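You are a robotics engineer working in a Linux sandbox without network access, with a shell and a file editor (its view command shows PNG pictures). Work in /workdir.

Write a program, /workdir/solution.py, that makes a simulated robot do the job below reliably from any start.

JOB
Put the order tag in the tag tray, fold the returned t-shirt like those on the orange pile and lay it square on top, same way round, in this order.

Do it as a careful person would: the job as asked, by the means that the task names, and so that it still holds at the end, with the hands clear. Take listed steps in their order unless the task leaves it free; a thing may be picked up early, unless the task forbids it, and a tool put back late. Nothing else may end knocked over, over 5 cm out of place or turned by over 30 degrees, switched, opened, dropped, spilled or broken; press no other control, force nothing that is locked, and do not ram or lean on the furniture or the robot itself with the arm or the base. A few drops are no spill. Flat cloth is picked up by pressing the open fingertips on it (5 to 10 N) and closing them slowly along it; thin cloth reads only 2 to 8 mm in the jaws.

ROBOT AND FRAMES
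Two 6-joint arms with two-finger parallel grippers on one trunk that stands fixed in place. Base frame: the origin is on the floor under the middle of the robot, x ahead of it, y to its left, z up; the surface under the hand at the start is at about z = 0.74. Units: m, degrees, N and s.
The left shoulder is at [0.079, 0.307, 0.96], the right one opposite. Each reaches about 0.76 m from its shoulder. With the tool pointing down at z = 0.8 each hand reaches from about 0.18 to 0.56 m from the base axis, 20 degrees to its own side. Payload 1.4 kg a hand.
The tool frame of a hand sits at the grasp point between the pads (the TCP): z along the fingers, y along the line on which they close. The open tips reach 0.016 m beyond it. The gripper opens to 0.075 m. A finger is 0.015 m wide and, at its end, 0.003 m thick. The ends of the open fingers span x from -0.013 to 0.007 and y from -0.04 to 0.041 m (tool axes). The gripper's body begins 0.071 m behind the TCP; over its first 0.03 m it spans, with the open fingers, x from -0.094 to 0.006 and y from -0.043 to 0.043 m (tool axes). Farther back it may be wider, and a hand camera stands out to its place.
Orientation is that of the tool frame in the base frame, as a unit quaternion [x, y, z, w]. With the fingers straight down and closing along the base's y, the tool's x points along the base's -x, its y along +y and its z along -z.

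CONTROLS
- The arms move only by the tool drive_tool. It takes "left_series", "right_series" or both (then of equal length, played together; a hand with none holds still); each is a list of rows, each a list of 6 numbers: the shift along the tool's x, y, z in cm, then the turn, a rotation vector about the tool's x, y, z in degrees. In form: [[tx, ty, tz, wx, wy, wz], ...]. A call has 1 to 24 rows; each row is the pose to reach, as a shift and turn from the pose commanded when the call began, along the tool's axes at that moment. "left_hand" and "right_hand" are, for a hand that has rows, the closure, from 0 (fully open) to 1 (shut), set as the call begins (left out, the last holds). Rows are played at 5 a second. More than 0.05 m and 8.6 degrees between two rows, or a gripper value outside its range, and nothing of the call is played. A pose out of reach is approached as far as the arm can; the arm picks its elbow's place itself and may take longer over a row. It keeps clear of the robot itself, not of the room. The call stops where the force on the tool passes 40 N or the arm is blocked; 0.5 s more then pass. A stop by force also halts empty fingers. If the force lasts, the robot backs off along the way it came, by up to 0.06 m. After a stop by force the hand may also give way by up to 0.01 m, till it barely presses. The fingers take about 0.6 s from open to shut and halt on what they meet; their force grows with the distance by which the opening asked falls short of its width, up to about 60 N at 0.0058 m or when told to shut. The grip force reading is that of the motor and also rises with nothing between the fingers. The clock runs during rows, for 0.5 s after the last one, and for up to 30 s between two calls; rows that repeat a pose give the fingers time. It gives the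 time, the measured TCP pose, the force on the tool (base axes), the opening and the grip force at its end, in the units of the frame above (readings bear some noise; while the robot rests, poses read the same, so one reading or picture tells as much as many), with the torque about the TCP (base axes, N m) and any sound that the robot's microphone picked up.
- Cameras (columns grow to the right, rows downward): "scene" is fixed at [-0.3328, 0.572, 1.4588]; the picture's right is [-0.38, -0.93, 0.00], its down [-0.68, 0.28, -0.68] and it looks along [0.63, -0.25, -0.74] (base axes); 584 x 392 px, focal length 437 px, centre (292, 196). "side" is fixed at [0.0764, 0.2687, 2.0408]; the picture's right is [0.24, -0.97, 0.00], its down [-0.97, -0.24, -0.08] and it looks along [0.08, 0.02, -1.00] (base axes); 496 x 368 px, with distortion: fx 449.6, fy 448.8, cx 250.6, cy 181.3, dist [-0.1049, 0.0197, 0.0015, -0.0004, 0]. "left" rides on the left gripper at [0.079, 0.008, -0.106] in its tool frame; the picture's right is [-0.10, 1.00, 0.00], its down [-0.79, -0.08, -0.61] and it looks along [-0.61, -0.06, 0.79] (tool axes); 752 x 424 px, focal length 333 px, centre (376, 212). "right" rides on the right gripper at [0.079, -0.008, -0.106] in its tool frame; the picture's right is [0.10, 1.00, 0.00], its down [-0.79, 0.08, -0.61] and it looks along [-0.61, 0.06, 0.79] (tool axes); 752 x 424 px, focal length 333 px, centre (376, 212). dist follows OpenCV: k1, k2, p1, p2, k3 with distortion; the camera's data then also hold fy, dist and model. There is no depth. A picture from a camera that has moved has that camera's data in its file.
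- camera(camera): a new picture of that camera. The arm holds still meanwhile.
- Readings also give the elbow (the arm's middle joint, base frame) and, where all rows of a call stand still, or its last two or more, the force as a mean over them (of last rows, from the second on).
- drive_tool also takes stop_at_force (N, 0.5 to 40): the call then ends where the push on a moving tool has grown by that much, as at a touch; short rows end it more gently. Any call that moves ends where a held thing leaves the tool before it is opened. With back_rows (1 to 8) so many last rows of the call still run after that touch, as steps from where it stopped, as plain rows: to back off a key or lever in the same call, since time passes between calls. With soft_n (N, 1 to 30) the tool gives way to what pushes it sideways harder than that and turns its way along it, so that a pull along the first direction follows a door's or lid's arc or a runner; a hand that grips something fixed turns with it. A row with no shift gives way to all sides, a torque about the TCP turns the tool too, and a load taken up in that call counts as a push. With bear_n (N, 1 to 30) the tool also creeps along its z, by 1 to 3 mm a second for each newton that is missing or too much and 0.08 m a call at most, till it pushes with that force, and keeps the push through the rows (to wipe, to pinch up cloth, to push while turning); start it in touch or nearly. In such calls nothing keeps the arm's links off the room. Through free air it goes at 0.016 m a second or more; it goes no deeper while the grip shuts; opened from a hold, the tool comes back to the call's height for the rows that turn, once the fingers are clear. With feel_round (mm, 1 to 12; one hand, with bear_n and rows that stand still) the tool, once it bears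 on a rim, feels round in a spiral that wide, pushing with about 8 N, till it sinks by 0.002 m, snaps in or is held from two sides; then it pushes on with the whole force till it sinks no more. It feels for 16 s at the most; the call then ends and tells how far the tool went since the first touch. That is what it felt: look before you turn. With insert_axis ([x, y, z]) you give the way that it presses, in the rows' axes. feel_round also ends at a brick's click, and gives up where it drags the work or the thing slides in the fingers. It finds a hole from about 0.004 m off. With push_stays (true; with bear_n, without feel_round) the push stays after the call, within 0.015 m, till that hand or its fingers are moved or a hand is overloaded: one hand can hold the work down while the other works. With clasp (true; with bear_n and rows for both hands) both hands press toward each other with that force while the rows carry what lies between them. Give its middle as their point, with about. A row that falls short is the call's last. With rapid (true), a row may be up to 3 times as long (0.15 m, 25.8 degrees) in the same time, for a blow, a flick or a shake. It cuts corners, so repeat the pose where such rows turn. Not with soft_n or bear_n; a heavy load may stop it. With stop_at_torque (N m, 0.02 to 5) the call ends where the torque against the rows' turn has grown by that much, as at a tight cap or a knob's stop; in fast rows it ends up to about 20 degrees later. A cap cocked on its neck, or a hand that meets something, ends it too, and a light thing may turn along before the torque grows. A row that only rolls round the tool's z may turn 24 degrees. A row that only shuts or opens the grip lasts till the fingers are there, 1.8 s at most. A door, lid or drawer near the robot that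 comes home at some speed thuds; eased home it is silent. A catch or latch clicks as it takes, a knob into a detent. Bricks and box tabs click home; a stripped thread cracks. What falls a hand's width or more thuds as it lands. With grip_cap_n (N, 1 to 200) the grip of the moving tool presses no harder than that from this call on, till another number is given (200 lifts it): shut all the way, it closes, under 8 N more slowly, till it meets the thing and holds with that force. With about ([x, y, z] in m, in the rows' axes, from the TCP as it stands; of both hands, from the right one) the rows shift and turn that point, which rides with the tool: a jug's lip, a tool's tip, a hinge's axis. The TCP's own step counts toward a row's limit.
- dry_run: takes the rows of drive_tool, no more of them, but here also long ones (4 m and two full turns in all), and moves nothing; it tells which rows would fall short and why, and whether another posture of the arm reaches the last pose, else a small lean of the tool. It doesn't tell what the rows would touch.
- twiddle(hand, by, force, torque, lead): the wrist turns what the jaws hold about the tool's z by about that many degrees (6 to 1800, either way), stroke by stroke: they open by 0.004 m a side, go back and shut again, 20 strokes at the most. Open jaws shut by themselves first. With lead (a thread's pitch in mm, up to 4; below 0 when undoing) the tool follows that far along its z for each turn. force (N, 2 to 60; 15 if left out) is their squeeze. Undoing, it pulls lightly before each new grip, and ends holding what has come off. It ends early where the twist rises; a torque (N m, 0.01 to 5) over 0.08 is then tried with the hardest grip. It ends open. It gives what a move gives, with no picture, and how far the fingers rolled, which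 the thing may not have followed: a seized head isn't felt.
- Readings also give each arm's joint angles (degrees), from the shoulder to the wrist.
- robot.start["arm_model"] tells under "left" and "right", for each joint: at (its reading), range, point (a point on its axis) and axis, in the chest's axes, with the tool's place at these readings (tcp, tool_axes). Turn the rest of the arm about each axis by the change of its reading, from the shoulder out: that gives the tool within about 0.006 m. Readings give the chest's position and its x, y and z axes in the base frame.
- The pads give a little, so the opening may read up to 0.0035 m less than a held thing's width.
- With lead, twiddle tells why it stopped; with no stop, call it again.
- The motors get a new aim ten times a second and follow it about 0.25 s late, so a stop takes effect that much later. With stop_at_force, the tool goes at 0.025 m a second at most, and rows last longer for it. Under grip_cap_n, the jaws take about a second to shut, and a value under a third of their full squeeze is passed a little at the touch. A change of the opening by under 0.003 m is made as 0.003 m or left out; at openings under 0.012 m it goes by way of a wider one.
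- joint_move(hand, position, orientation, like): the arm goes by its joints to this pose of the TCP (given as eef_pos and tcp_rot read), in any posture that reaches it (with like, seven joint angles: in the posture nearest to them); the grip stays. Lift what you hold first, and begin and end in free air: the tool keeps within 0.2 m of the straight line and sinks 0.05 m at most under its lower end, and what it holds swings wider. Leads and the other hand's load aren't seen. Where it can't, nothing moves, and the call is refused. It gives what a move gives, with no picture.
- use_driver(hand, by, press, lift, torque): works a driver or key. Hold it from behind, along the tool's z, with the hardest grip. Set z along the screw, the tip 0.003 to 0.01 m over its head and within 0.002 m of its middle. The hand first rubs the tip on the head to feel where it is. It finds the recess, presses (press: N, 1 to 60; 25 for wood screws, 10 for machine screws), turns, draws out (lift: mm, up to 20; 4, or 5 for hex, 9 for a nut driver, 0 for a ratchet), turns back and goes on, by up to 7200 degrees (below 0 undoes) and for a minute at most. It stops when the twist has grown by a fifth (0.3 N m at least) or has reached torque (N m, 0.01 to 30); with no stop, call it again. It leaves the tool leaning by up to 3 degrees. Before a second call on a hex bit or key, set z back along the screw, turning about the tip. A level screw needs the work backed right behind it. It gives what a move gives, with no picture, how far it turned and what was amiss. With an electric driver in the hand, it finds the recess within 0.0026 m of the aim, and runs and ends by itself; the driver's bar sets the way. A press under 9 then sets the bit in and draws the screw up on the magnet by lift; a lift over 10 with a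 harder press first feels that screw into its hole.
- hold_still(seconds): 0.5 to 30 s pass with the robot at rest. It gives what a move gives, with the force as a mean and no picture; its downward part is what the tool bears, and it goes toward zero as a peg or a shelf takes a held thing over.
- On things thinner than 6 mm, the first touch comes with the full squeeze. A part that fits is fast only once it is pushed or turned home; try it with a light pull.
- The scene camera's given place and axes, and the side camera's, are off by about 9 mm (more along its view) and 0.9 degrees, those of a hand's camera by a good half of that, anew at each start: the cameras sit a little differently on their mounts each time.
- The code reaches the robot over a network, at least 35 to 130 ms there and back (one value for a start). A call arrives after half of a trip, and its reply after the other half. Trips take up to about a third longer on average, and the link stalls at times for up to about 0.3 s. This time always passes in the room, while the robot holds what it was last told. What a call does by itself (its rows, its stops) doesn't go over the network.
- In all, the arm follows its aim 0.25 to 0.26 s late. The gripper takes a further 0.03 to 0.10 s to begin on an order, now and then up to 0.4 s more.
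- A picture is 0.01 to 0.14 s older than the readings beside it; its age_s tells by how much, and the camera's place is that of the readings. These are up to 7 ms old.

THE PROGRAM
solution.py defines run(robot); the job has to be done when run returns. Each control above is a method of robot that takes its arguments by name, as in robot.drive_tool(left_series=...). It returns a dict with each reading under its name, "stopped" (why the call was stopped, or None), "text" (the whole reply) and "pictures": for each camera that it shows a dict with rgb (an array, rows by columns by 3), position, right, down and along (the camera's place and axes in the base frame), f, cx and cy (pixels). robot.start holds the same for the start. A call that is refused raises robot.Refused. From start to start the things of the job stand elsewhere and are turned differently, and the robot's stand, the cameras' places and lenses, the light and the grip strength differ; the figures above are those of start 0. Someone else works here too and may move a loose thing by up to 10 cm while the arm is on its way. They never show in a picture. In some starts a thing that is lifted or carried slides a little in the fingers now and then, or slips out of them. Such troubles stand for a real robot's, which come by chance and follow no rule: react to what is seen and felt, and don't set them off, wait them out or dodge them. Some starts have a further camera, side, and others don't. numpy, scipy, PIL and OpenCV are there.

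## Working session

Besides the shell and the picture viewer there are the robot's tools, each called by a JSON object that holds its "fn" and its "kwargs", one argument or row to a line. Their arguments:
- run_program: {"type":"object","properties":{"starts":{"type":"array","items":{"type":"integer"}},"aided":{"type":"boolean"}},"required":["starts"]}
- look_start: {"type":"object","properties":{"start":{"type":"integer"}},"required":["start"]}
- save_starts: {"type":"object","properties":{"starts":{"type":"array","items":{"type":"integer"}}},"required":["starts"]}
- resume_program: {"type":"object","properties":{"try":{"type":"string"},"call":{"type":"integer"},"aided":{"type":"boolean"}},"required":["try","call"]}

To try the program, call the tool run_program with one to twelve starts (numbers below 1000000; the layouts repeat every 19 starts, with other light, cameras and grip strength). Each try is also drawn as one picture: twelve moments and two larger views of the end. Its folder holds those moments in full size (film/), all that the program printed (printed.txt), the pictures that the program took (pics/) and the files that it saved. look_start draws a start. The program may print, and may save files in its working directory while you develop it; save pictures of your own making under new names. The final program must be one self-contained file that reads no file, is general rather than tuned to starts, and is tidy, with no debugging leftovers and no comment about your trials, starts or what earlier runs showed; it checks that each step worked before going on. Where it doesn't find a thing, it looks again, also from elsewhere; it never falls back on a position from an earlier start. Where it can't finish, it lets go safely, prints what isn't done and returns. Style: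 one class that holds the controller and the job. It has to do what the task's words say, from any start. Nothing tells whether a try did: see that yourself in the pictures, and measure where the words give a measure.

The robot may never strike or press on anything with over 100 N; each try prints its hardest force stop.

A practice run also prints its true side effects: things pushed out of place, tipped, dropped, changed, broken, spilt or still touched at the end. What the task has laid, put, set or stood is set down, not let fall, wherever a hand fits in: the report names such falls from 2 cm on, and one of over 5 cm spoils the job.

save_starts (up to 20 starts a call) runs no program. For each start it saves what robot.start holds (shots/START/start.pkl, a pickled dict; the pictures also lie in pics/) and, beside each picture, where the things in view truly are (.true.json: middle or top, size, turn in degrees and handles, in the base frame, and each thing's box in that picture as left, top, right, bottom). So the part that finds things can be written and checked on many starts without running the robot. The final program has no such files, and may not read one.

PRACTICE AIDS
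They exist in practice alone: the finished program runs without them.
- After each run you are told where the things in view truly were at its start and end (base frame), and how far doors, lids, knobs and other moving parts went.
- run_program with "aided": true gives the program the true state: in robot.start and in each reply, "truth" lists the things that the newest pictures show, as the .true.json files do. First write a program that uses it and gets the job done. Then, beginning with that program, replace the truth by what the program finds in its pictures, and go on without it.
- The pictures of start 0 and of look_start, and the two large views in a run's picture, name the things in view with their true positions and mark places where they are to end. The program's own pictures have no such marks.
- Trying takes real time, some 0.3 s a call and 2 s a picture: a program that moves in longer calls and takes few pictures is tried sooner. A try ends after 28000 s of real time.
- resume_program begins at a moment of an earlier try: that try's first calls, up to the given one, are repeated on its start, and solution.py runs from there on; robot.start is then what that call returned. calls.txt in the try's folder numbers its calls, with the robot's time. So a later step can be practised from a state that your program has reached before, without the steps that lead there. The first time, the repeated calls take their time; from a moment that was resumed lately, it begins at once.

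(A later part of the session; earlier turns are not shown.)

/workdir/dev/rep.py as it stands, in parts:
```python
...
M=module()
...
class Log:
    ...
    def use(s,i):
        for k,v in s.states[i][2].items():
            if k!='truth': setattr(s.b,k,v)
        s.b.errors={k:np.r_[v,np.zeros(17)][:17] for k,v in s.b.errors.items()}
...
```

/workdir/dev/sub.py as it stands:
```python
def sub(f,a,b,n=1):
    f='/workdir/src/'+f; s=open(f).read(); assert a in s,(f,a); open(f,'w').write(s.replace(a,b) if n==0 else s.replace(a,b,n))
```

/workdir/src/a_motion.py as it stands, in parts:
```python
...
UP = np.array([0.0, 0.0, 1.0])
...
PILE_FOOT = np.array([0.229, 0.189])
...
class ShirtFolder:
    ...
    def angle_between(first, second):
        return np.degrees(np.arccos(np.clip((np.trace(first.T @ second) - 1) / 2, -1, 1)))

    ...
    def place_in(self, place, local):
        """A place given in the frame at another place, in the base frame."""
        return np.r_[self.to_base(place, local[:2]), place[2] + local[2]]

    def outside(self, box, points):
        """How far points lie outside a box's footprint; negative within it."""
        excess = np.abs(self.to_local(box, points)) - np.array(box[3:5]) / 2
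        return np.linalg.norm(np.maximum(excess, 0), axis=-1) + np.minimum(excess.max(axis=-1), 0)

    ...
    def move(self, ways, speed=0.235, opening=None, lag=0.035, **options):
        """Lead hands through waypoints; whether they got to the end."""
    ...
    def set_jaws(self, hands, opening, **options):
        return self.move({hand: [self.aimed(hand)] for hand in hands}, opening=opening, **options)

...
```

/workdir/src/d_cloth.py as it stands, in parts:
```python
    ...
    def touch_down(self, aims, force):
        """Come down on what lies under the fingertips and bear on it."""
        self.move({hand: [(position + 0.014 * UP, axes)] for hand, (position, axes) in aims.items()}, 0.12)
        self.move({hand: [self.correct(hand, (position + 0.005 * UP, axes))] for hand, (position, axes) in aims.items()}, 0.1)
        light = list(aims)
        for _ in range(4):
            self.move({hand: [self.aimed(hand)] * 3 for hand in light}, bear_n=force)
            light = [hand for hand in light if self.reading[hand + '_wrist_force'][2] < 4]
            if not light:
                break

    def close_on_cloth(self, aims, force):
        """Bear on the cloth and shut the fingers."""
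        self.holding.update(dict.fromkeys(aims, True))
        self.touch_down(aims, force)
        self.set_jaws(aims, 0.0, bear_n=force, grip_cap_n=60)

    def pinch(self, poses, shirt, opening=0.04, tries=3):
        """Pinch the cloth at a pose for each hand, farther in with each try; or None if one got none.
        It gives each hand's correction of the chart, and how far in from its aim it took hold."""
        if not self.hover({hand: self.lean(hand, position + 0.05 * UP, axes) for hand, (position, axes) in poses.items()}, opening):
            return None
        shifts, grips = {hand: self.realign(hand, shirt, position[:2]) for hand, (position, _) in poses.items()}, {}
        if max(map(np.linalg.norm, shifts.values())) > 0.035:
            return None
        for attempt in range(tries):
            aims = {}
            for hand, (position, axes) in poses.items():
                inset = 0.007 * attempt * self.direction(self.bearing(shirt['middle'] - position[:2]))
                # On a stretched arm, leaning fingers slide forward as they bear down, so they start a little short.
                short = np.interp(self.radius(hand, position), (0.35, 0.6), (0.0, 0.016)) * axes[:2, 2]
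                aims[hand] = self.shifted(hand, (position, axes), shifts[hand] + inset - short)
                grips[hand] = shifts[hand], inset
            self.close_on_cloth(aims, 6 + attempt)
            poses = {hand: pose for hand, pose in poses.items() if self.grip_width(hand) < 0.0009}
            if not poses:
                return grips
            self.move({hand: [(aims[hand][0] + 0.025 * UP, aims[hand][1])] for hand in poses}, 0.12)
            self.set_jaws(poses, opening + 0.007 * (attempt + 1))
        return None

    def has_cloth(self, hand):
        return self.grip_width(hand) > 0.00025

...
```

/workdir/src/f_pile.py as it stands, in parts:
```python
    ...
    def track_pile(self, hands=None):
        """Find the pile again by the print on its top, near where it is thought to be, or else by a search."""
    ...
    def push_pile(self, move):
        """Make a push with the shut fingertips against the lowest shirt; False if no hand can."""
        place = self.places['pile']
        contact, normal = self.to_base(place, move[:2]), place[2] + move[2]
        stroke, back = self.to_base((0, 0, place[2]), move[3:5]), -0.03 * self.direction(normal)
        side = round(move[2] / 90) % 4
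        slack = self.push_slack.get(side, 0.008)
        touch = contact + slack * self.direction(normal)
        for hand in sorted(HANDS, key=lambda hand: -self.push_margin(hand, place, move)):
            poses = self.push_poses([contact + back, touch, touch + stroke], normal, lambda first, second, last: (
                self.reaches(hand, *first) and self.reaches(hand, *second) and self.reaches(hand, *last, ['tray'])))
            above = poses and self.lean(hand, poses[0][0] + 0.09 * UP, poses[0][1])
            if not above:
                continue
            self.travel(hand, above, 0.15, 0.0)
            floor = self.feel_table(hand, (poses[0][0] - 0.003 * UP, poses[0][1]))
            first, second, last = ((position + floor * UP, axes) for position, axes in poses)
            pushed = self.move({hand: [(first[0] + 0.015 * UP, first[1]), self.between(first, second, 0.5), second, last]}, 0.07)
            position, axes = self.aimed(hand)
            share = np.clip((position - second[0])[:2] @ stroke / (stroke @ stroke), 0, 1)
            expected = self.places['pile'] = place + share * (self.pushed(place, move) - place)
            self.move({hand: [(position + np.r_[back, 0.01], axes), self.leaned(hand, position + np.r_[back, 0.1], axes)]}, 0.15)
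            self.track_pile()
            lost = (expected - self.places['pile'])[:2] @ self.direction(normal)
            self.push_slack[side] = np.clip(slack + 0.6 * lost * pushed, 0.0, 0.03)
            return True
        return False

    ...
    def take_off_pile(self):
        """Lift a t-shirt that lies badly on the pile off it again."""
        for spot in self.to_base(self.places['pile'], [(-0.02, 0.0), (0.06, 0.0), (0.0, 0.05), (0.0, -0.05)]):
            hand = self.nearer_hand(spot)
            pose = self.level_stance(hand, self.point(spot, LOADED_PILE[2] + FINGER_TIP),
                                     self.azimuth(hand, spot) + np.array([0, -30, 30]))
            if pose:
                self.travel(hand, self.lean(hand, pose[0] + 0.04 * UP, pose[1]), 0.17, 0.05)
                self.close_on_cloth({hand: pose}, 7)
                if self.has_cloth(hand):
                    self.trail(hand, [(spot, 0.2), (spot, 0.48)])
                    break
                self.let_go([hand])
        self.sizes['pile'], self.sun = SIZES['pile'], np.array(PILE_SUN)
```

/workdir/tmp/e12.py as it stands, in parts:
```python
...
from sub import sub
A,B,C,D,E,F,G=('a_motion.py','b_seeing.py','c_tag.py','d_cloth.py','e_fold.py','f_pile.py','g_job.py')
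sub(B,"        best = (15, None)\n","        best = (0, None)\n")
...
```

```bash
cd /workdir && grep -E "^\[(49[0-9]|50[0-9]|51[0-9]|52[0-9])\]" runs/049_start118/trace.txt | cut -c1-260; echo; grep -E "^\[(76[0-9]|77[0-9]|78[0-9]|79[0-9])\]" runs/042_start112/trace.txt | cut -c1-260; echo; grep -E "^\[(4[7-9][0-9]|5[0-5][0-9])\]" runs/049_start114/trace.txt | cut -c1-260; echo; grep -h -B3 -A3 INSPECT runs/049_start*/trace.txt | grep -E "pinch|JUDGE|INSPECT" | cut -c1-220
```

```text
[494] t=736/2372 shirt area 0.104 open 0.67
[502] t=750/2406 pinch left [0.649 0.14 ] shift [-28.  10.] miss [-13.  -0.   6.] tilt 36 w 0.002
[502] t=750/2406 pinch right [0.355 0.162] shift [-3. -7.] miss [0. 3. 5.] tilt 28 w 0.004
[519] t=770/2457 shirt area 0.077 open 0.5
[519] t=770/2457 STRIP
[527] t=796/2510 pinch left [0.286 0.05 ] shift [ 4. -1.] miss [-0. -3.  4.] tilt 28 w 0.002
[527] t=796/2510 pinch right [ 0.274 -0.094] shift [-1. -8.] miss [3. 3. 8.] tilt 36 w 0.002

[771] t=1124/3935 shirt area 0.048 open 0.32
[771] t=1124/3936 grasp any
[779] t=1135/3984 pinch left [0.532 0.083] shift [-26.  11.] miss [-5.  3.  2.] tilt 12 w 0.003
[779] t=1135/3984 pinch right [ 0.343 -0.059] shift [-0. -0.] miss [1. 7. 7.] tilt 4 w 0.004
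[783] t=1143/4036 width 0.25
[783] t=1143/4037 lay 0.25 [0.32 0.04 0.  ] 0.25

[475] t=716/1804 shirt area 0.039 open 0.26
[475] t=716/1804 PACKET True [  0.641   0.15  -21.487   0.21    0.185] out 0.01 sun [-0.042  0.     4.796]
[479] t=720/1808 pile guess [ 0.456  0.681 11.914] seen [ 0.454  0.682 12.035] [ 0.456  0.692 12.   ] [[5.0, -10.0, 2.0], [11.0, -5.0, 0.0]]
[479] t=720/1808 pile to [  0.404   0.244 -21.487]
[512] t=755/1883 drag left [0.423 0.672 0.812] [0.376 0.255 0.813] tilt [16, 0, 0, 0, 0] [2, 10, 15, 19, 22, 19, 20, 19, 19, 20, 22, 22, 24, 26, 25, 25, 25, 23, 25, 25, 24, 25, 25, 24, 20, 22, 24, 23, 20]
[516] t=758/1887 pile guess [  0.404   0.261 -21.454] seen [  0.404   0.234 -18.171] [  0.41    0.241 -18.   ] [[7.0, -13.0, 2.0], [13.0, -7.0, 0.0]]
[516] t=758/1887 SLID True [ 0.    -0.009  3.317]
[524] t=767/1896 pile guess [  0.404   0.234 -18.171] seen [  0.409   0.235 -17.989] [  0.41    0.241 -18.   ] [[7.0, -13.0, 2.0], [13.0, -7.0, 0.0]]
[529] t=775/1910 SHORT right cmd [0.507 0.114 0.767] read [0.518 0.133 0.8  ] 6.42 [-5.4, -9.6, 25.0]
[530] t=776/1918 STOP stopped in row 3 (right hand): the force on the tool passed its limit at 48 N (the readings are from after the stop); the commanded pose is now the measured one
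[530] t=776/1918 SHORT left cmd [0.573 0.28  0.762] read [0.581 0.282 0.769] 1.833 [-1.4, 0.6, 0.8]
[530] t=776/1918 SHORT right cmd [0.507 0.114 0.758] read [0.523 0.143 0.806] 10.391 [-0.4, -0.2, 7.7]
[533] t=780/1945 EMPTY ['right']
[539] t=786/1996 pinch left [0.58  0.259] shift [-4.  7.] miss [ 2. -0. -3.] tilt 4 w 0.004
[539] t=786/1996 pinch right [0.516 0.111] shift [3. 6.] miss [ -2. -12.   1.] tilt 36 w 0.004
[552] t=808/2077 INSPECT True [-0.055 -0.006  0.617]
[552] t=808/2077 JUDGE corners [[-129, -75], [62, -117], [95, 49], [-94, 99]] neck [77, -33] own [[86, 5], [70, -57], [-46, -39], [-27, 20]] z [13, 9, 15, 5, 11] top 0.044
[552] t=808/2077 [ 0.418  0.253 -4.   ] [[5.0, -13.0, 0.0], [10.0, -8.0, -4.0]]
[552] t=808/2077 STEP put_pile_back
[556] t=812/2081 pile guess [  0.409   0.235 -17.989] seen [  0.403   0.229 -19.476] [ 0.418  0.253 -4.   ] [[5.0, -13.0, 0.0], [10.0, -8.0, -4.0]]
[556] t=812/2081 pile to [6.4500e-01 1.2000e-02 2.1541e+01]

[539] t=786/1996 pinch left [0.58  0.259] shift [-4.  7.] miss [ 2. -0. -3.] tilt 4 w 0.004
[539] t=786/1996 pinch right [0.516 0.111] shift [3. 6.] miss [ -2. -12.   1.] tilt 36 w 0.004
[552] t=808/2077 INSPECT True [-0.055 -0.006  0.617]
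[552] t=808/2077 JUDGE corners [[-129, -75], [62, -117], [95, 49], [-94, 99]] neck [77, -33] own [[86, 5], [70, -57], [-46, -39], [-27, 20]] z [13, 9, 15, 5, 11] top 0.044
[364] t=545/1451 pinch left [0.495 0.077] shift [-2.  2.] miss [ 5. -1.  3.] tilt 20 w 0.006
[364] t=545/1451 pinch right [ 0.497 -0.076] shift [-1. -3.] miss [4. 5. 7.] tilt 20 w 0.007
[378] t=567/1530 INSPECT True [-0.04  -0.009 -0.837]
[378] t=567/1530 JUDGE corners [[-109, -85], [102, -96], [90, 79], [-115, 86]] neck [101, -12] own [[61, 33], [72, -33], [-23, -33], [-8, 15]] z [9, 10, 13, 5, 2] top 0.032
[896] t=1308/3580 pinch left [0.539 0.063] shift [ 2. -0.] miss [ 5. -0.  4.] tilt 20 w 0.005
[896] t=1308/3580 pinch right [ 0.564 -0.095] shift [-3. -1.] miss [4. 1. 8.] tilt 28 w 0.004
[909] t=1327/3626 INSPECT True [-0.047  0.013 -3.101]
[909] t=1327/3626 JUDGE corners [[-105, 89], [-101, -80], [87, -85], [98, 91]] neck [95, 21] own [[94, 61], [73, -57], [-8, 11], [-16, 47]] z [9, 12, 18, 9, 3] top 0.043
[620] t=904/2703 pinch left [0.51  0.063] shift [ 3. -4.] miss [8. 3. 8.] tilt 12 w 0.005
[620] t=904/2703 pinch right [ 0.514 -0.096] shift [-2.  1.] miss [4. 2. 7.] tilt 28 w 0.004
[634] t=924/2767 INSPECT True [-0.051 -0.008 -1.485]
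[634] t=924/2767 JUDGE corners [[-100, -82], [94, -90], [91, 89], [-98, 90]] neck [95, -7] own [[102, 57], [79, -25], [0, -57], [-19, 36]] z [14, 15, 24, 18, 8] top 0.036
[476] t=670/1955 pinch left [0.482 0.077] shift [2. 3.] miss [ 6.  1. 11.] tilt 20 w 0.006
[476] t=670/1955 pinch right [ 0.492 -0.08 ] shift [-0. -3.] miss [5. 5. 7.] tilt 20 w 0.006
[490] t=691/2036 INSPECT True [-0.043 -0.013 -1.152]
[490] t=691/2036 JUDGE corners [[-92, -90], [105, -88], [105, 85], [-92, 92]] neck [111, -11] own [[87, 35], [80, -29], [-4, -56], [-4, 35]] z [10, 13, 9, 8, 2] top 0.032
[871] t=1302/3477 pinch left [0.54  0.079] shift [ 1. -3.] miss [9. 3. 6.] tilt 28 w 0.005
[871] t=1302/3477 pinch right [ 0.537 -0.074] shift [-3. -2.] miss [ 4. -2.  5.] tilt 36 w 0.003
[884] t=1320/3524 INSPECT True [-0.034  0.007 -0.66 ]
[884] t=1320/3524 JUDGE corners [[-107, -72], [113, -70], [99, 88], [-106, 86]] neck [105, 10] own [[82, 31], [71, -33], [17, -18], [-19, 67]] z [5, 11, 14, 12, 2] top 0.04
[940] t=1430/3852 pinch left [0.505 0.062] shift [-1.  3.] miss [ 7. -1.  5.] tilt 20 w 0.006
[940] t=1430/3852 pinch right [ 0.51  -0.082] shift [ 2. -5.] miss [4. 5. 6.] tilt 20 w 0.004
[954] t=1452/3907 INSPECT True [-0.041 -0.005  1.729]
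[954] t=1452/3907 JUDGE corners [[-115, 80], [-106, -83], [95, -84], [97, 69]] neck [99, -5] own [[64, 45], [57, 15], [-22, -42], [9, 19]] z [11, 10, 9, 17, 2] top 0.036
[802] t=1180/3477 pinch left [0.502 0.064] shift [0. 1.] miss [ 6. -2.  8.] tilt 28 w 0.006
[802] t=1180/3477 pinch right [ 0.507 -0.079] shift [-1.  0.] miss [ 6. -1.  7.] tilt 20 w 0.005
[817] t=1204/3530 INSPECT True [-0.038 -0.    -1.986]
[817] t=1204/3530 JUDGE corners [[-111, 83], [-113, -74], [102, -80], [110, 68]] neck [108, -9] own [[63, 28], [62, -23], [24, -47], [0, -63]] z [10, 13, 10, 13, 9] top 0.038
```

```bash
cd /workdir/dev && cat > ../tmp/t111.py <<'E'
from rep import *
for d in sorted(glob.glob('/workdir/runs/049_start*')+glob.glob('/workdir/runs/042_start*')):
    try: L=Log(d)
    except Exception as e: print(d,e); continue
    for i,(n,tag,st) in enumerate(L.states):
        if tag=='laid':
            L.use(i); b=L.b; p=b.places['pile']; print(d[-12:],int(d.split('start')[1])%19,n,p,'edge',round(-b.outside(b.table,p[:2]),3),'plate',round(b.outside(M.MOUNTING_PLATE,p[:2]),3))
    A=[]
    E=[e for e in L.E if e[1]=='drive_tool']
    for i in range(2,len(E)):
        if 'bear_n' in E[i][2] and 'bear_n' not in E[i-1][2] and 'bear_n' not in E[i-2][2]:
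            e=E[i-2]
            for h in ('left','right'):
                if h+'_series' in e[2]: A.append(L.b.angle_between(e[4][h][1],M.Rotation.from_quat(e[3][h+'_tcp_rot']).as_matrix()))
    if A: print('   angles',np.sort(A)[-3:])
E
OMP_NUM_THREADS=1 PYTHONPATH=. python ../tmp/t111.py
```

```text
Traceback (most recent call last):
  File "/workdir/dev/../tmp/t111.py", line 1, in <module>
    from rep import *
  File "/workdir/dev/rep.py", line 3, in <module>
    from fake import *
  File "/workdir/dev/fake.py", line 2, in <module>
    import sys,pickle,numpy as np,importlib.util,os,cv2
ModuleNotFoundError: No module named 'cv2'
```

```bash
cd /workdir/dev && echo $PYTHONPATH; OMP_NUM_THREADS=1 PYTHONPATH=.:$PYTHONPATH python ../tmp/t111.py
```

```text
   angles [0.749 0.75  0.768]
042_start104 9 413 [ 0.399 -0.029 11.854] edge 0.12 plate 0.235
   angles [0.461 0.544 0.587]
   angles [0.584 0.592 0.625]
042_start106 11 394 [ 0.345 -0.01  -3.498] edge 0.119 plate 0.18
042_start106 11 1221 [ 0.341 -0.005 -2.504] edge 0.115 plate 0.177
   angles [1.372 1.459 1.958]
042_start107 12 467 [ 0.327  0.025 -6.303] edge 0.096 plate 0.162
   angles [0.634 0.702 1.09 ]
042_start108 13 473 [ 0.362  0.001 -2.532] edge 0.127 plate 0.197
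042_start108 13 924 [ 0.353  0.009 -3.675] edge 0.119 plate 0.189
   angles [0.593 0.7   0.987]
   angles [1.212 2.098 2.421]
042_start110 15 796 [ 0.366 -0.001  3.568] edge 0.198 plate 0.202
   angles [0.771 0.774 1.017]
042_start111 16 528 [ 0.354 -0.001  5.694] edge 0.128 plate 0.189
042_start111 16 977 [ 0.363  0.008 -5.977] edge 0.137 plate 0.198
   angles [1.005 1.138 1.466]
   angles [0.588 0.649 2.371]
/042_start95 0 1061 [  0.406   0.219 -11.781] edge 0.213 plate 0.241
   angles [0.596 0.637 0.726]
   angles [0.526 0.717 1.233]
   angles [0.573 0.615 0.627]
049_start114 0 552 [  0.409   0.235 -17.989] edge 0.232 plate 0.244
   angles [0.861 4.149 6.42 ]
   angles [1.239 1.38  1.88 ]
049_start116 2 378 [ 0.331  0.007 -4.101] edge 0.149 plate 0.166
   angles [0.489 0.501 0.713]
049_start117 3 909 [ 0.388 -0.035  5.947] edge 0.112 plate 0.223
   angles [0.794 0.859 0.979]
049_start118 4 634 [ 0.347 -0.017 -1.467] edge 0.11 plate 0.183
   angles [0.722 0.973 2.6  ]
049_start119 5 490 [ 0.323 -0.006 -2.631] edge 0.1 plate 0.159
   angles [0.419 0.427 0.617]
   angles [0.633 0.684 0.735]
049_start123 9 884 [ 0.369  0.006 -3.376] edge 0.097 plate 0.205
   angles [0.58  0.644 0.682]
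049_start125 11 954 [ 0.345 -0.012 -2.643] edge 0.12 plate 0.18
   angles [1.29  1.523 1.65 ]
049_start127 13 817 [ 0.34  -0.012 -0.34 ] edge 0.115 plate 0.176
   angles [0.565 0.574 0.628]
```

```bash
cd /workdir && cp -r src src_v16 && cd dev && cat > ../tmp/e1.py <<'E'
from sub import sub
sub('d_cloth.py','''        """Come down on what lies under the fingertips and bear on it."""
        self.move({hand: [(position + 0.014 * UP, axes)] for hand, (position, axes) in aims.items()}, 0.12)
''','''        """Come down on what lies under the fingertips and bear on it; False if something higher is in the way."""
        if not self.move({hand: [(position + 0.014 * UP, axes)] for hand, (position, axes) in aims.items()}, 0.12, lag=0.022):
            return False
''')
sub('d_cloth.py','''            if not light:
                break

    def close_on_cloth(self, aims, force):
        """Bear on the cloth and shut the fingers."""
        self.holding.update(dict.fromkeys(aims, True))
        self.touch_down(aims, force)
        self.set_jaws(aims, 0.0, bear_n=force, grip_cap_n=60)
''','''            if not light:
                break
        return True

    def close_on_cloth(self, aims, force):
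        """Bear on the cloth and shut the fingers; False if they do not get down to it."""
        self.holding.update(dict.fromkeys(aims, True))
        touched = self.touch_down(aims, force)
        if touched:
            self.set_jaws(aims, 0.0, bear_n=force, grip_cap_n=60)
        return touched
''')
sub('d_cloth.py','''            self.close_on_cloth(aims, 6 + attempt)
''','''            if not self.close_on_cloth(aims, 6 + attempt):
                break
''')
sub('f_pile.py','''                self.close_on_cloth({hand: pose}, 7)
                if self.has_cloth(hand):
''','''                if self.close_on_cloth({hand: pose}, 7) and self.has_cloth(hand):
''')
sub('g_job.py','''        self.track_pile()
        self.homes.setdefault('pile', self.places['pile'])
        for _ in range(3):
            before = self.place_in(packet, (-packet[3] / 2 - PILE_FOOT[0] / 2 - 0.035, 0, 0))
''','''        for gap in (0.045, 0.06, 0.085):
            self.track_pile()
            self.homes.setdefault('pile', self.places['pile'])
            before = self.place_in(packet, (-packet[3] / 2 - PILE_FOOT[0] / 2 - gap, 0, 0))
''')
E
PYTHONPATH=.:$PYTHONPATH python ../tmp/e1.py; cd ..; cat src/x11.py; cat mk.sh; diff -r src src_v16 | head -60
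```

```text
def main(s): s.work()
#!/bin/bash
cd /workdir; cat src/[a-h]_*.py src/z_dev.py "$@" > solution.py; python -m py_compile solution.py
diff -r src/d_cloth.py src_v16/d_cloth.py
232,234c232,233
<         """Come down on what lies under the fingertips and bear on it; False if something higher is in the way."""
<         if not self.move({hand: [(position + 0.014 * UP, axes)] for hand, (position, axes) in aims.items()}, 0.12, lag=0.022):
<             return False
---
>         """Come down on what lies under the fingertips and bear on it."""
>         self.move({hand: [(position + 0.014 * UP, axes)] for hand, (position, axes) in aims.items()}, 0.12)
242d240
<         return True
245c243
<         """Bear on the cloth and shut the fingers; False if they do not get down to it."""
---
>         """Bear on the cloth and shut the fingers."""
247,250c245,246
<         touched = self.touch_down(aims, force)
<         if touched:
<             self.set_jaws(aims, 0.0, bear_n=force, grip_cap_n=60)
<         return touched
---
>         self.touch_down(aims, force)
>         self.set_jaws(aims, 0.0, bear_n=force, grip_cap_n=60)
268,269c264
<             if not self.close_on_cloth(aims, 6 + attempt):
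<                 break
---
>             self.close_on_cloth(aims, 6 + attempt)
diff -r src/f_pile.py src_v16/f_pile.py
354c354,355
<                 if self.close_on_cloth({hand: pose}, 7) and self.has_cloth(hand):
---
>                 self.close_on_cloth({hand: pose}, 7)
>                 if self.has_cloth(hand):
diff -r src/g_job.py src_v16/g_job.py
72,75c72,75
<         for gap in (0.045, 0.06, 0.085):
<             self.track_pile()
<             self.homes.setdefault('pile', self.places['pile'])
<             before = self.place_in(packet, (-packet[3] / 2 - PILE_FOOT[0] / 2 - gap, 0, 0))
---
>         self.track_pile()
>         self.homes.setdefault('pile', self.places['pile'])
>         for _ in range(3):
>             before = self.place_in(packet, (-packet[3] / 2 - PILE_FOOT[0] / 2 - 0.035, 0, 0))
```

```bash
cd /workdir && grep -vE "pinch|shirt area" runs/049_start115/trace.txt | cut -c1-200 | head -90; echo ======; grep -vE "pinch|shirt area" runs/049_start120/trace.txt | cut -c1-200 | head -90
```

```text
[0] t=0/0 STEP survey
[45] t=50/86 STEP put_tag_in_tray
[73] t=93/120 STEP fold_and_pile
[81] t=102/129 pile guess [ 1.69000e-01 -6.28000e-01  3.46695e+02] seen [  0.168  -0.626 -10.406] [  0.177  -0.623 -12.   ] [[0.0, -10.0, 1.0], [6.0, -4.0, -2.0]]
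[81] t=102/132 tray from [ 5.96000e-01 -1.32000e-01  1.54485e+02] to [  0.46   -0.66  154.485]
[98] t=132/156 TRAY True [  0.461  -0.667 -26.235] [0.458, -0.663, 0.757] 153.0
[122] t=160/184 grasp None
[122] t=160/184 fetch
[145] t=199/344 grasp any
[161] t=227/465 width 0.485
[161] t=227/466 lay 0.44 [ 0.38 -0.37 30.  ] 0.25
[180] t=256/567 grasp ('hem', 'hem', False)
[193] t=281/693 width 0.355
[193] t=281/694 lay 0.355 [ 0.36 -0.35 30.  ] 0.33
[212] t=310/808 grasp ('hem', 'sleeve', True)
[226] t=340/944 width 0.31
[226] t=340/945 lay 0.31 [ 0.36 -0.31 30.  ] 0.34
[245] t=368/1077 grasp ('hem', 'hem', True)
[256] t=391/1182 width 0.223
[256] t=391/1183 lay 0.223 [ 0.64 -0.11 25.  ] -0.42
[275] t=425/1310 grasp ('sleeve', 'sleeve', False)
[288] t=446/1398 width 0.4
[288] t=446/1399 lay 0.4 [ 0.34 -0.33 25.  ] 0.33
[307] t=475/1512 grasp ('hem', 'sleeve', False)
[319] t=494/1604 width 0.335
[319] t=494/1606 lay 0.335 [ 0.62 -0.18 30.  ] -0.34
[338] t=529/1729 grasp ('hem', 'hem', True)
[351] t=553/1820 width 0.301
[351] t=553/1821 lay 0.301 [ 0.64 -0.11 25.  ] -0.42
[371] t=584/1925 grasp ('sleeve', 'sleeve', False)
[384] t=604/2019 width 0.386
[384] t=604/2020 lay 0.386 [ 0.34 -0.33 25.  ] 0.33
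[403] t=638/2172 grasp ('hem', 'hem', True)
[416] t=662/2259 width 0.318
[416] t=662/2259 lay 0.318 [ 0.64 -0.11 25.  ] -0.42
[436] t=694/2366 FLAT [ 6.87000e-01 -1.11000e-01  2.04514e+02]
[509] t=801/2627 STRIP
[534] t=848/2739 PACKET False [ 0.624 -0.137 22.876  0.198  0.2  ] out 0.013 sun [-0.049 -0.014  5.28 ]
[534] t=848/2739 FAILED RuntimeError('the t-shirt is not folded neatly')
[534] t=848/2739 SETDOWN {'left': False, 'right': False}
[536] t=850/2742 STEP fold_and_pile
[544] t=858/2749 pile guess [  0.168  -0.626 -10.406] seen [  0.167  -0.626 -10.423] [  0.177  -0.623 -12.   ] [[0.0, -10.0, 1.0], [6.0, -4.0, -2.0]]
[556] t=873/2763 grasp any
[566] t=890/2830 width 0.171
[566] t=890/2831 lay 0.171 [ 0.34 -0.3  30.  ] 0.25
[585] t=918/2933 grasp any
[597] t=936/3007 width 0.255
[597] t=936/3008 lay 0.255 [ 0.35 -0.34 30.  ] 0.25
[616] t=963/3095 grasp any
[631] t=988/3161 width 0.441
[631] t=988/3162 lay 0.44 [ 0.38 -0.37 30.  ] 0.25
[650] t=1015/3234 grasp ('hem', 'hem', False)
[663] t=1036/3291 width 0.321
[663] t=1036/3291 lay 0.321 [ 0.34 -0.32 25.  ] 0.33
[682] t=1063/3356 grasp ('sleeve', 'sleeve', False)
[694] t=1086/3439 width 0.397
[694] t=1086/3440 lay 0.397 [ 0.34 -0.33 25.  ] 0.33
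[713] t=1117/3533 grasp ('hem', 'hem', True)
[726] t=1141/3598 width 0.329
[726] t=1141/3598 lay 0.329 [ 0.64 -0.11 25.  ] -0.42
[746] t=1174/3672 FLAT [ 6.82000e-01 -1.00000e-01  2.02678e+02]
[843] t=1323/3962 STRIP
[851] t=1348/4014 EMPTY ['left']
[874] t=1383/4103 PACKET False [ 0.617 -0.143 17.947  0.198  0.194] out 0.012 sun [-0.047  0.009  2.344]
[874] t=1383/4103 FAILED RuntimeError('the t-shirt is not folded neatly')
[874] t=1383/4103 SETDOWN {'left': False, 'right': False}
[876] t=1385/4104 STEP fold_and_pile
[884] t=1393/4110 pile guess [  0.167  -0.626 -10.423] seen [  0.168  -0.626 -10.411] [  0.177  -0.623 -12.   ] [[0.0, -10.0, 1.0], [6.0, -4.0, -2.0]]
[896] t=1408/4122 FAILED n.py", line 2194, in logged
    try: step()
         ~~~~^^
  File "solution.py", line 2067, in fold_and_pile
    self.pile_up(*self.fold(*self.spread(self.watch(self.hanging_place()))))
                             ~~~~~~~~~~~^^^^^^^^^^^^^^^^^^^^^^^^^^^^^^^^^^
  File "solution.py", line 2177, in spread
    r=super().spread(*a); s.state('flat'); s.say('FLAT',r[1]); return r
  File "solution.py", line 1466, in spread
    final = self.shake_out(shirt, place, tried)
  File "solution.py", line 1439, in shake_out
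    grasp = self.plan_grasp(shirt, place, tried)
  File "solution.py", line 2170, in plan_grasp
    if s.nl>=BUDGET: raise Budget()
                     ^^^^^^^^^^^^^^
<run_path>.Budget

[896] t=1408/4122 Traceback (most recent call last):
  File "solution.py", line 2202, in run
    try: main(s)
         ~~~~^^^
  File "solution.py", line 2209, in main
======
[0] t=0/0 STEP survey
[45] t=51/101 STEP put_tag_in_tray
[73] t=95/131 STEP fold_and_pile
[81] t=103/139 pile guess [ 8.40000e-02 -6.97000e-01  3.01677e+02] seen [  0.086  -0.697 -56.418] [  0.092  -0.699 -58.   ] [[5.0, -13.0, 2.0], [9.0, -6.0, -1.0]]
[81] t=103/140 tray from [ 0.615 -0.141 46.41 ] to [ 0.44 -0.68 46.41]
[98] t=131/168 TRAY True [ 0.436 -0.678 46.579] [0.433, -0.671, 0.757] 46.0
[122] t=157/193 grasp None
[122] t=157/193 fetch
[157] t=208/350 grasp None
[157] t=208/350 fetch
[180] t=245/485 grasp None
[180] t=245/485 fetch
[203] t=282/618 grasp None
[203] t=282/618 fetch
[226] t=319/753 grasp any
[240] t=343/879 width 0.467
[240] t=343/880 lay 0.44 [ 0.38 -0.38 30.  ] 0.25
[259] t=369/976 grasp ('hem', 'sleeve', True)
[272] t=396/1150 width 0.467
[272] t=396/1151 lay 0.44 [ 0.35 -0.39 20.  ] 0.33
[291] t=423/1271 grasp any
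[304] t=450/1368 width 0.455
[304] t=450/1369 lay 0.44 [ 0.35 -0.39 20.  ] 0.33
[323] t=478/1461 grasp ('hem', 'hem', True)
[337] t=505/1583 width 0.286
[337] t=505/1584 lay 0.286 [ 0.65 -0.11 25.  ] -0.42
[356] t=534/1669 grasp ('sleeve', 'sleeve', False)
[371] t=553/1759 width 0.363
[371] t=553/1760 lay 0.363 [ 0.37 -0.37 30.  ] 0.33
[390] t=585/1890 grasp ('sleeve', 'sleeve', False)
[403] t=607/1970 width 0.424
[403] t=607/1971 lay 0.424 [ 0.37 -0.38 30.  ] 0.33
[422] t=636/2083 grasp ('hem', 'hem', True)
[434] t=658/2156 width 0.305
[434] t=658/2157 lay 0.305 [ 0.65 -0.11 25.  ] -0.42
[453] t=686/2239 FLAT [ 6.81000e-01 -1.05000e-01  2.06968e+02]
[550] t=828/2595 STRIP
[575] t=880/2719 PACKET False [ 0.631 -0.136 20.292  0.207  0.215] out 0.022 sun [-0.036 -0.019 -0.718]
[575] t=880/2719 FAILED RuntimeError('the t-shirt is not folded neatly')
[575] t=880/2719 SETDOWN {'left': False, 'right': False}
[577] t=882/2720 STEP fold_and_pile
[585] t=889/2727 pile guess [  0.086  -0.697 -56.418] seen [  0.086  -0.697 -56.458] [  0.092  -0.699 -58.   ] [[5.0, -13.0, 2.0], [9.0, -6.0, -1.0]]
[609] t=918/2752 grasp any
[622] t=941/2860 width 0.294
[622] t=941/2861 lay 0.294 [ 0.37 -0.37 30.  ] 0.25
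[641] t=972/2978 grasp ('sleeve', 'hem', False)
[655] t=999/3071 width 0.325
[655] t=999/3072 lay 0.325 [ 0.65 -0.22 20.  ] -0.34
[674] t=1027/3133 grasp any
[687] t=1048/3187 width 0.364
[687] t=1048/3187 lay 0.364 [ 0.37 -0.37 30.  ] 0.33
[706] t=1076/3250 grasp ('sleeve', 'hem', False)
[718] t=1100/3315 width 0.343
[718] t=1100/3316 lay 0.343 [ 0.64 -0.25 20.  ] -0.34
[737] t=1128/3382 grasp any
[750] t=1153/3453 width 0.444
[750] t=1153/3454 lay 0.44 [ 0.35 -0.39 20.  ] 0.33
[769] t=1180/3515 FAILED n.py", line 2194, in logged
    try: step()
         ~~~~^^
  File "solution.py", line 2067, in fold_and_pile
    self.pile_up(*self.fold(*self.spread(self.watch(self.hanging_place()))))
                             ~~~~~~~~~~~^^^^^^^^^^^^^^^^^^^^^^^^^^^^^^^^^^
  File "solution.py", line 2177, in spread
    r=super().spread(*a); s.state('flat'); s.say('FLAT',r[1]); return r
  File "solution.py", line 1466, in spread
    final = self.shake_out(shirt, place, tried)
  File "solution.py", line 1439, in shake_out
    grasp = self.plan_grasp(shirt, place, tried)
  File "solution.py", line 2170, in plan_grasp
    if s.nl>=BUDGET: raise Budget()
                     ^^^^^^^^^^^^^^
<run_path>.Budget

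[769] t=1180/3515 Traceback (most recent call last):
  File "solution.py", line 2202, in run
    try: main(s)
         ~~~~^^^
  File "solution.py", line 2209, in main
    def main(s): s.work()
                 ~~~~~~^^
  File "solution.py", line 2101, in work
    while steps and self.persist(steps[0], MOST_TRIES):
                    ~~~~~~~~~~~~^^^^^^^^^^^^^^^^^^^^^^
  File "solution.py", line 2198, in persist
    return super().persist(logged,tries)
           ~~~~~~~~~~~~~~~^^^^^^^^^^^^^^
  File "solution.py", line 2091, in persist
    step()
    ~~~~^^
```

```bash
cd /workdir && cat dev/lays.py; cat dev/folds.py | head -40; cat tmp/t101.py
```

```text
import sys,glob,re
for run in sys.argv[1:]:
    for d in sorted(glob.glob(f'/workdir/runs/{run}_start*')):
        n=int(d.split('start')[-1]); out=[]
        for l in open(d+'/trace.txt'):
            m=re.match(r'\[(\d+)\] t=\S+ (.*)',l)
            if not m: continue
            t=m.group(2)
            if t.startswith('shirt area'): w=t.split(); out.append(f'[{round(float(w[2])*1000)}]')
            elif t.startswith('grasp'):
                k=re.findall(r"'(\w)\w*'|(True|False)",t); out.append(''.join(a or b[0] for a,b in k) or t[6:10])
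            elif t.startswith('width'): w=t.split()[1]; out.append('w'+(w if w=='None' else str(round(float(w)*100))))
            elif t.startswith('fetch'): out.append('FETCH')
            elif t.startswith('FLAT'): out.append('FLAT!')
            elif t.startswith('STRIP'): out.append('STRIP')
            elif t.startswith('PACKET'): out.append('P'+t[7])
            elif t.startswith('SETDOWN'): out.append('SD')
        s=' '.join(out); s=re.sub(r'FLAT!.*?(STRIP|$)',r'FLAT! \1',s)
        print(run,n,f'L{n%19}',s)
"""folds.py RUN starts [res]: the looks from FLAT on, one row per fold"""
from seq import *
R=[]; res=float(sys.argv[3]) if len(sys.argv)>3 else 0.0018; cols=int(sys.argv[4]) if len(sys.argv)>4 else 6
for s in sys.argv[2].split(','):
    d=f'/workdir/runs/{sys.argv[1]}_start{s}'; L=Log(d,-1); N=[n for n,t,x in L.data if t=='shirt']; P=panels(d,res=res,size=0.54)
    for n in [n for n,t,x in L.states if t=='flat']:
        i=max(k for k,m in enumerate(N) if m<=n); stop=min([m for m,t,x in L.states if m>n and t in('flat','slid','laid','end')]+[1e9])
        r=[P[k]() for k in range(i,len(N)) if N[k]<=stop][:cols]; R+=r+[0*r[0]]*(cols-len(r))
save(R,cols)
import sys,re; sys.path.insert(0,'/workdir/dev')
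from rep import *
for run in sys.argv[1:]:
  for d in sorted(glob.glob('/workdir/runs/'+run+'_start*')):
    tr=open(d+'/trace.txt').read().split('\n')
    if not any('INSPECT' in l for l in tr): continue
    L=Log(d,-1); b=L.b
    for i,(n,tag,x) in enumerate(L.states):
        if tag!='laid': continue
        j=max(k for k in range(i) if L.states[k][1]=='packet'); m0=L.states[j][0]
        l=[l for l in tr if l.startswith(f'[{m0}]') and 'PACKET' in l][0]
        m=re.match(r'\[(\d+)\] \S+ PACKET (\w+) \[(.*?)\] out',l); pk=np.array(m[3].split(),float)
        L.use(j); x=[x for k,t,x in L.data if t=='shirt' and k<=m0][-1]
        sun=np.median(x['print'],axis=0); s=b.to_local(pk,sun)
        J=[l for l in tr if l.startswith(f'[{n}]') and 'JUDGE' in l][0]; C=np.array(eval(re.search(r'corners (\[\[.*?\]\])',J)[1])); neck=eval(re.search(r'neck (\[.*?\])',J)[1])
        print(d[-12:],n,'L',round(1000*pk[3]),'sun2fold',round(1000*(s[0]+pk[3]/2)),'sun2far',round(1000*(pk[3]/2-s[0])),'y',round(1000*s[1]),'| pile sun',np.round(1000*L.states[i][2]['sun'][:2]),'fold',np.sort(C[:,0])[:2],'far',np.sort(C[:,0])[2:],'neck',neck,'y',np.sort(C[:,1]),J.split('top')[-1])
```

```bash
cd /workdir && ./mk.sh src/x11.py && cd dev && OMP_NUM_THREADS=1 python folds.py 049 115,120 0.0022 8; cd ..; awk -F'[][]' '$2>=436 && $2<=534' runs/049_start115/trace.txt | cut -c1-170; echo; awk -F'[][]' '$2>=746 && $2<=874' runs/049_start115/trace.txt | cut -c1-170; echo; awk -F'[][]' '$2>=453 && $2<=575' runs/049_start120/trace.txt | cut -c1-170
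```

```text
[436] t=694/2366 shirt area 0.138 open 0.9
[436] t=694/2366 FLAT [ 6.87000e-01 -1.11000e-01  2.04514e+02]
[442] t=703/2392 pinch right [ 0.67  -0.277] shift [1. 4.] miss [-3. -1. 12.] tilt 36 w 0.003
[461] t=731/2454 shirt area 0.116 open 0.76
[467] t=744/2500 pinch right [ 0.478 -0.388] shift [-7.  1.] miss [ 1.  0. 10.] tilt 4 w 0.004
[484] t=764/2540 shirt area 0.107 open 0.7
[492] t=780/2585 pinch left [0.604 0.001] shift [ 4. -2.] miss [-4.  1.  8.] tilt 36 w 0.002
[492] t=780/2585 pinch right [ 0.357 -0.058] shift [-1.  3.] miss [ 1. -4. 11.] tilt 12 w 0.003
[509] t=801/2627 shirt area 0.077 open 0.51
[509] t=801/2627 STRIP
[517] t=824/2676 pinch left [ 0.311 -0.192] shift [5. 4.] miss [2. 2. 7.] tilt 36 w 0.002
[517] t=824/2676 pinch right [ 0.371 -0.342] shift [ 0. -8.] miss [-1.  2.  7.] tilt 4 w 0.002
[534] t=848/2739 shirt area 0.041 open 0.27
[534] t=848/2739 PACKET False [ 0.624 -0.137 22.876  0.198  0.2  ] out 0.013 sun [-0.049 -0.014  5.28 ]
[534] t=848/2739 FAILED RuntimeError('the t-shirt is not folded neatly')
[534] t=848/2739 SETDOWN {'left': False, 'right': False}

[746] t=1174/3672 shirt area 0.139 open 0.91
[746] t=1174/3672 FLAT [ 6.82000e-01 -1.00000e-01  2.02678e+02]
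[752] t=1186/3700 pinch right [ 0.668 -0.272] shift [0. 4.] miss [-3. -1. 13.] tilt 36 w 0.002
[770] t=1210/3729 shirt area 0.118 open 0.78
[776] t=1222/3761 pinch right [ 0.465 -0.358] shift [-3.  3.] miss [-1. -0.  8.] tilt 4 w 0.002
[794] t=1246/3791 shirt area 0.115 open 0.75
[802] t=1263/3832 pinch left [0.596 0.022] shift [ 4. -5.] miss [-4.  2.  8.] tilt 36 w 0.003
[802] t=1263/3832 pinch right [ 0.384 -0.03 ] shift [-2.  1.] miss [-1.  2. 11.] tilt 12 w 0.003
[820] t=1286/3866 shirt area 0.079 open 0.53
[826] t=1299/3907 pinch right [ 0.362 -0.145] shift [-5. 15.] miss [ 1. -2. 14.] tilt 4 w 0.004
[843] t=1323/3962 shirt area 0.078 open 0.52
[843] t=1323/3962 STRIP
[851] t=1348/4014 EMPTY ['left']
[857] t=1358/4056 pinch left [ 0.289 -0.183] shift [ 5. -1.] miss [10.  3.  7.] tilt 20 w 0.002
[857] t=1358/4056 pinch right [ 0.355 -0.323] shift [ 0. -7.] miss [ 4.  2. 10.] tilt 12 w 0.002
[874] t=1383/4103 shirt area 0.039 open 0.26
[874] t=1383/4103 PACKET False [ 0.617 -0.143 17.947  0.198  0.194] out 0.012 sun [-0.047  0.009  2.344]
[874] t=1383/4103 FAILED RuntimeError('the t-shirt is not folded neatly')
[874] t=1383/4103 SETDOWN {'left': False, 'right': False}

[453] t=686/2239 shirt area 0.131 open 0.86
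[453] t=686/2239 FLAT [ 6.81000e-01 -1.05000e-01  2.06968e+02]
[459] t=698/2289 pinch right [ 0.485 -0.397] shift [-2.  1.] miss [-5.  3.  7.] tilt 4 w 0.004
[477] t=724/2348 shirt area 0.11 open 0.74
[484] t=733/2375 pinch right [ 0.658 -0.258] shift [-5. -4.] miss [2. 1. 7.] tilt 36 w 0.002
[501] t=752/2412 shirt area 0.105 open 0.7
[509] t=766/2443 pinch left [0.584 0.01 ] shift [17. -5.] miss [-3. -0. 12.] tilt 36 w 0.002
[509] t=766/2443 pinch right [ 0.454 -0.061] shift [-4.  6.] miss [4. 1. 7.] tilt 36 w 0.002
[527] t=794/2510 shirt area 0.084 open 0.56
[533] t=805/2546 pinch right [ 0.416 -0.085] shift [-5. -1.] miss [-2. -1.  5.] tilt 4 w 0.002
[550] t=828/2595 shirt area 0.073 open 0.49
[550] t=828/2595 STRIP
[558] t=856/2656 pinch left [ 0.288 -0.211] shift [ 11. -11.] miss [ 4. -2. 12.] tilt 36 w 0.003
[558] t=856/2656 pinch right [ 0.347 -0.339] shift [-5. -3.] miss [4. 3. 6.] tilt 12 w 0.003
[575] t=880/2718 shirt area 0.045 open 0.31
[575] t=880/2719 PACKET False [ 0.631 -0.136 20.292  0.207  0.215] out 0.022 sun [-0.036 -0.019 -0.718]
[575] t=880/2719 FAILED RuntimeError('the t-shirt is not folded neatly')
[575] t=880/2719 SETDOWN {'left': False, 'right': False}
```

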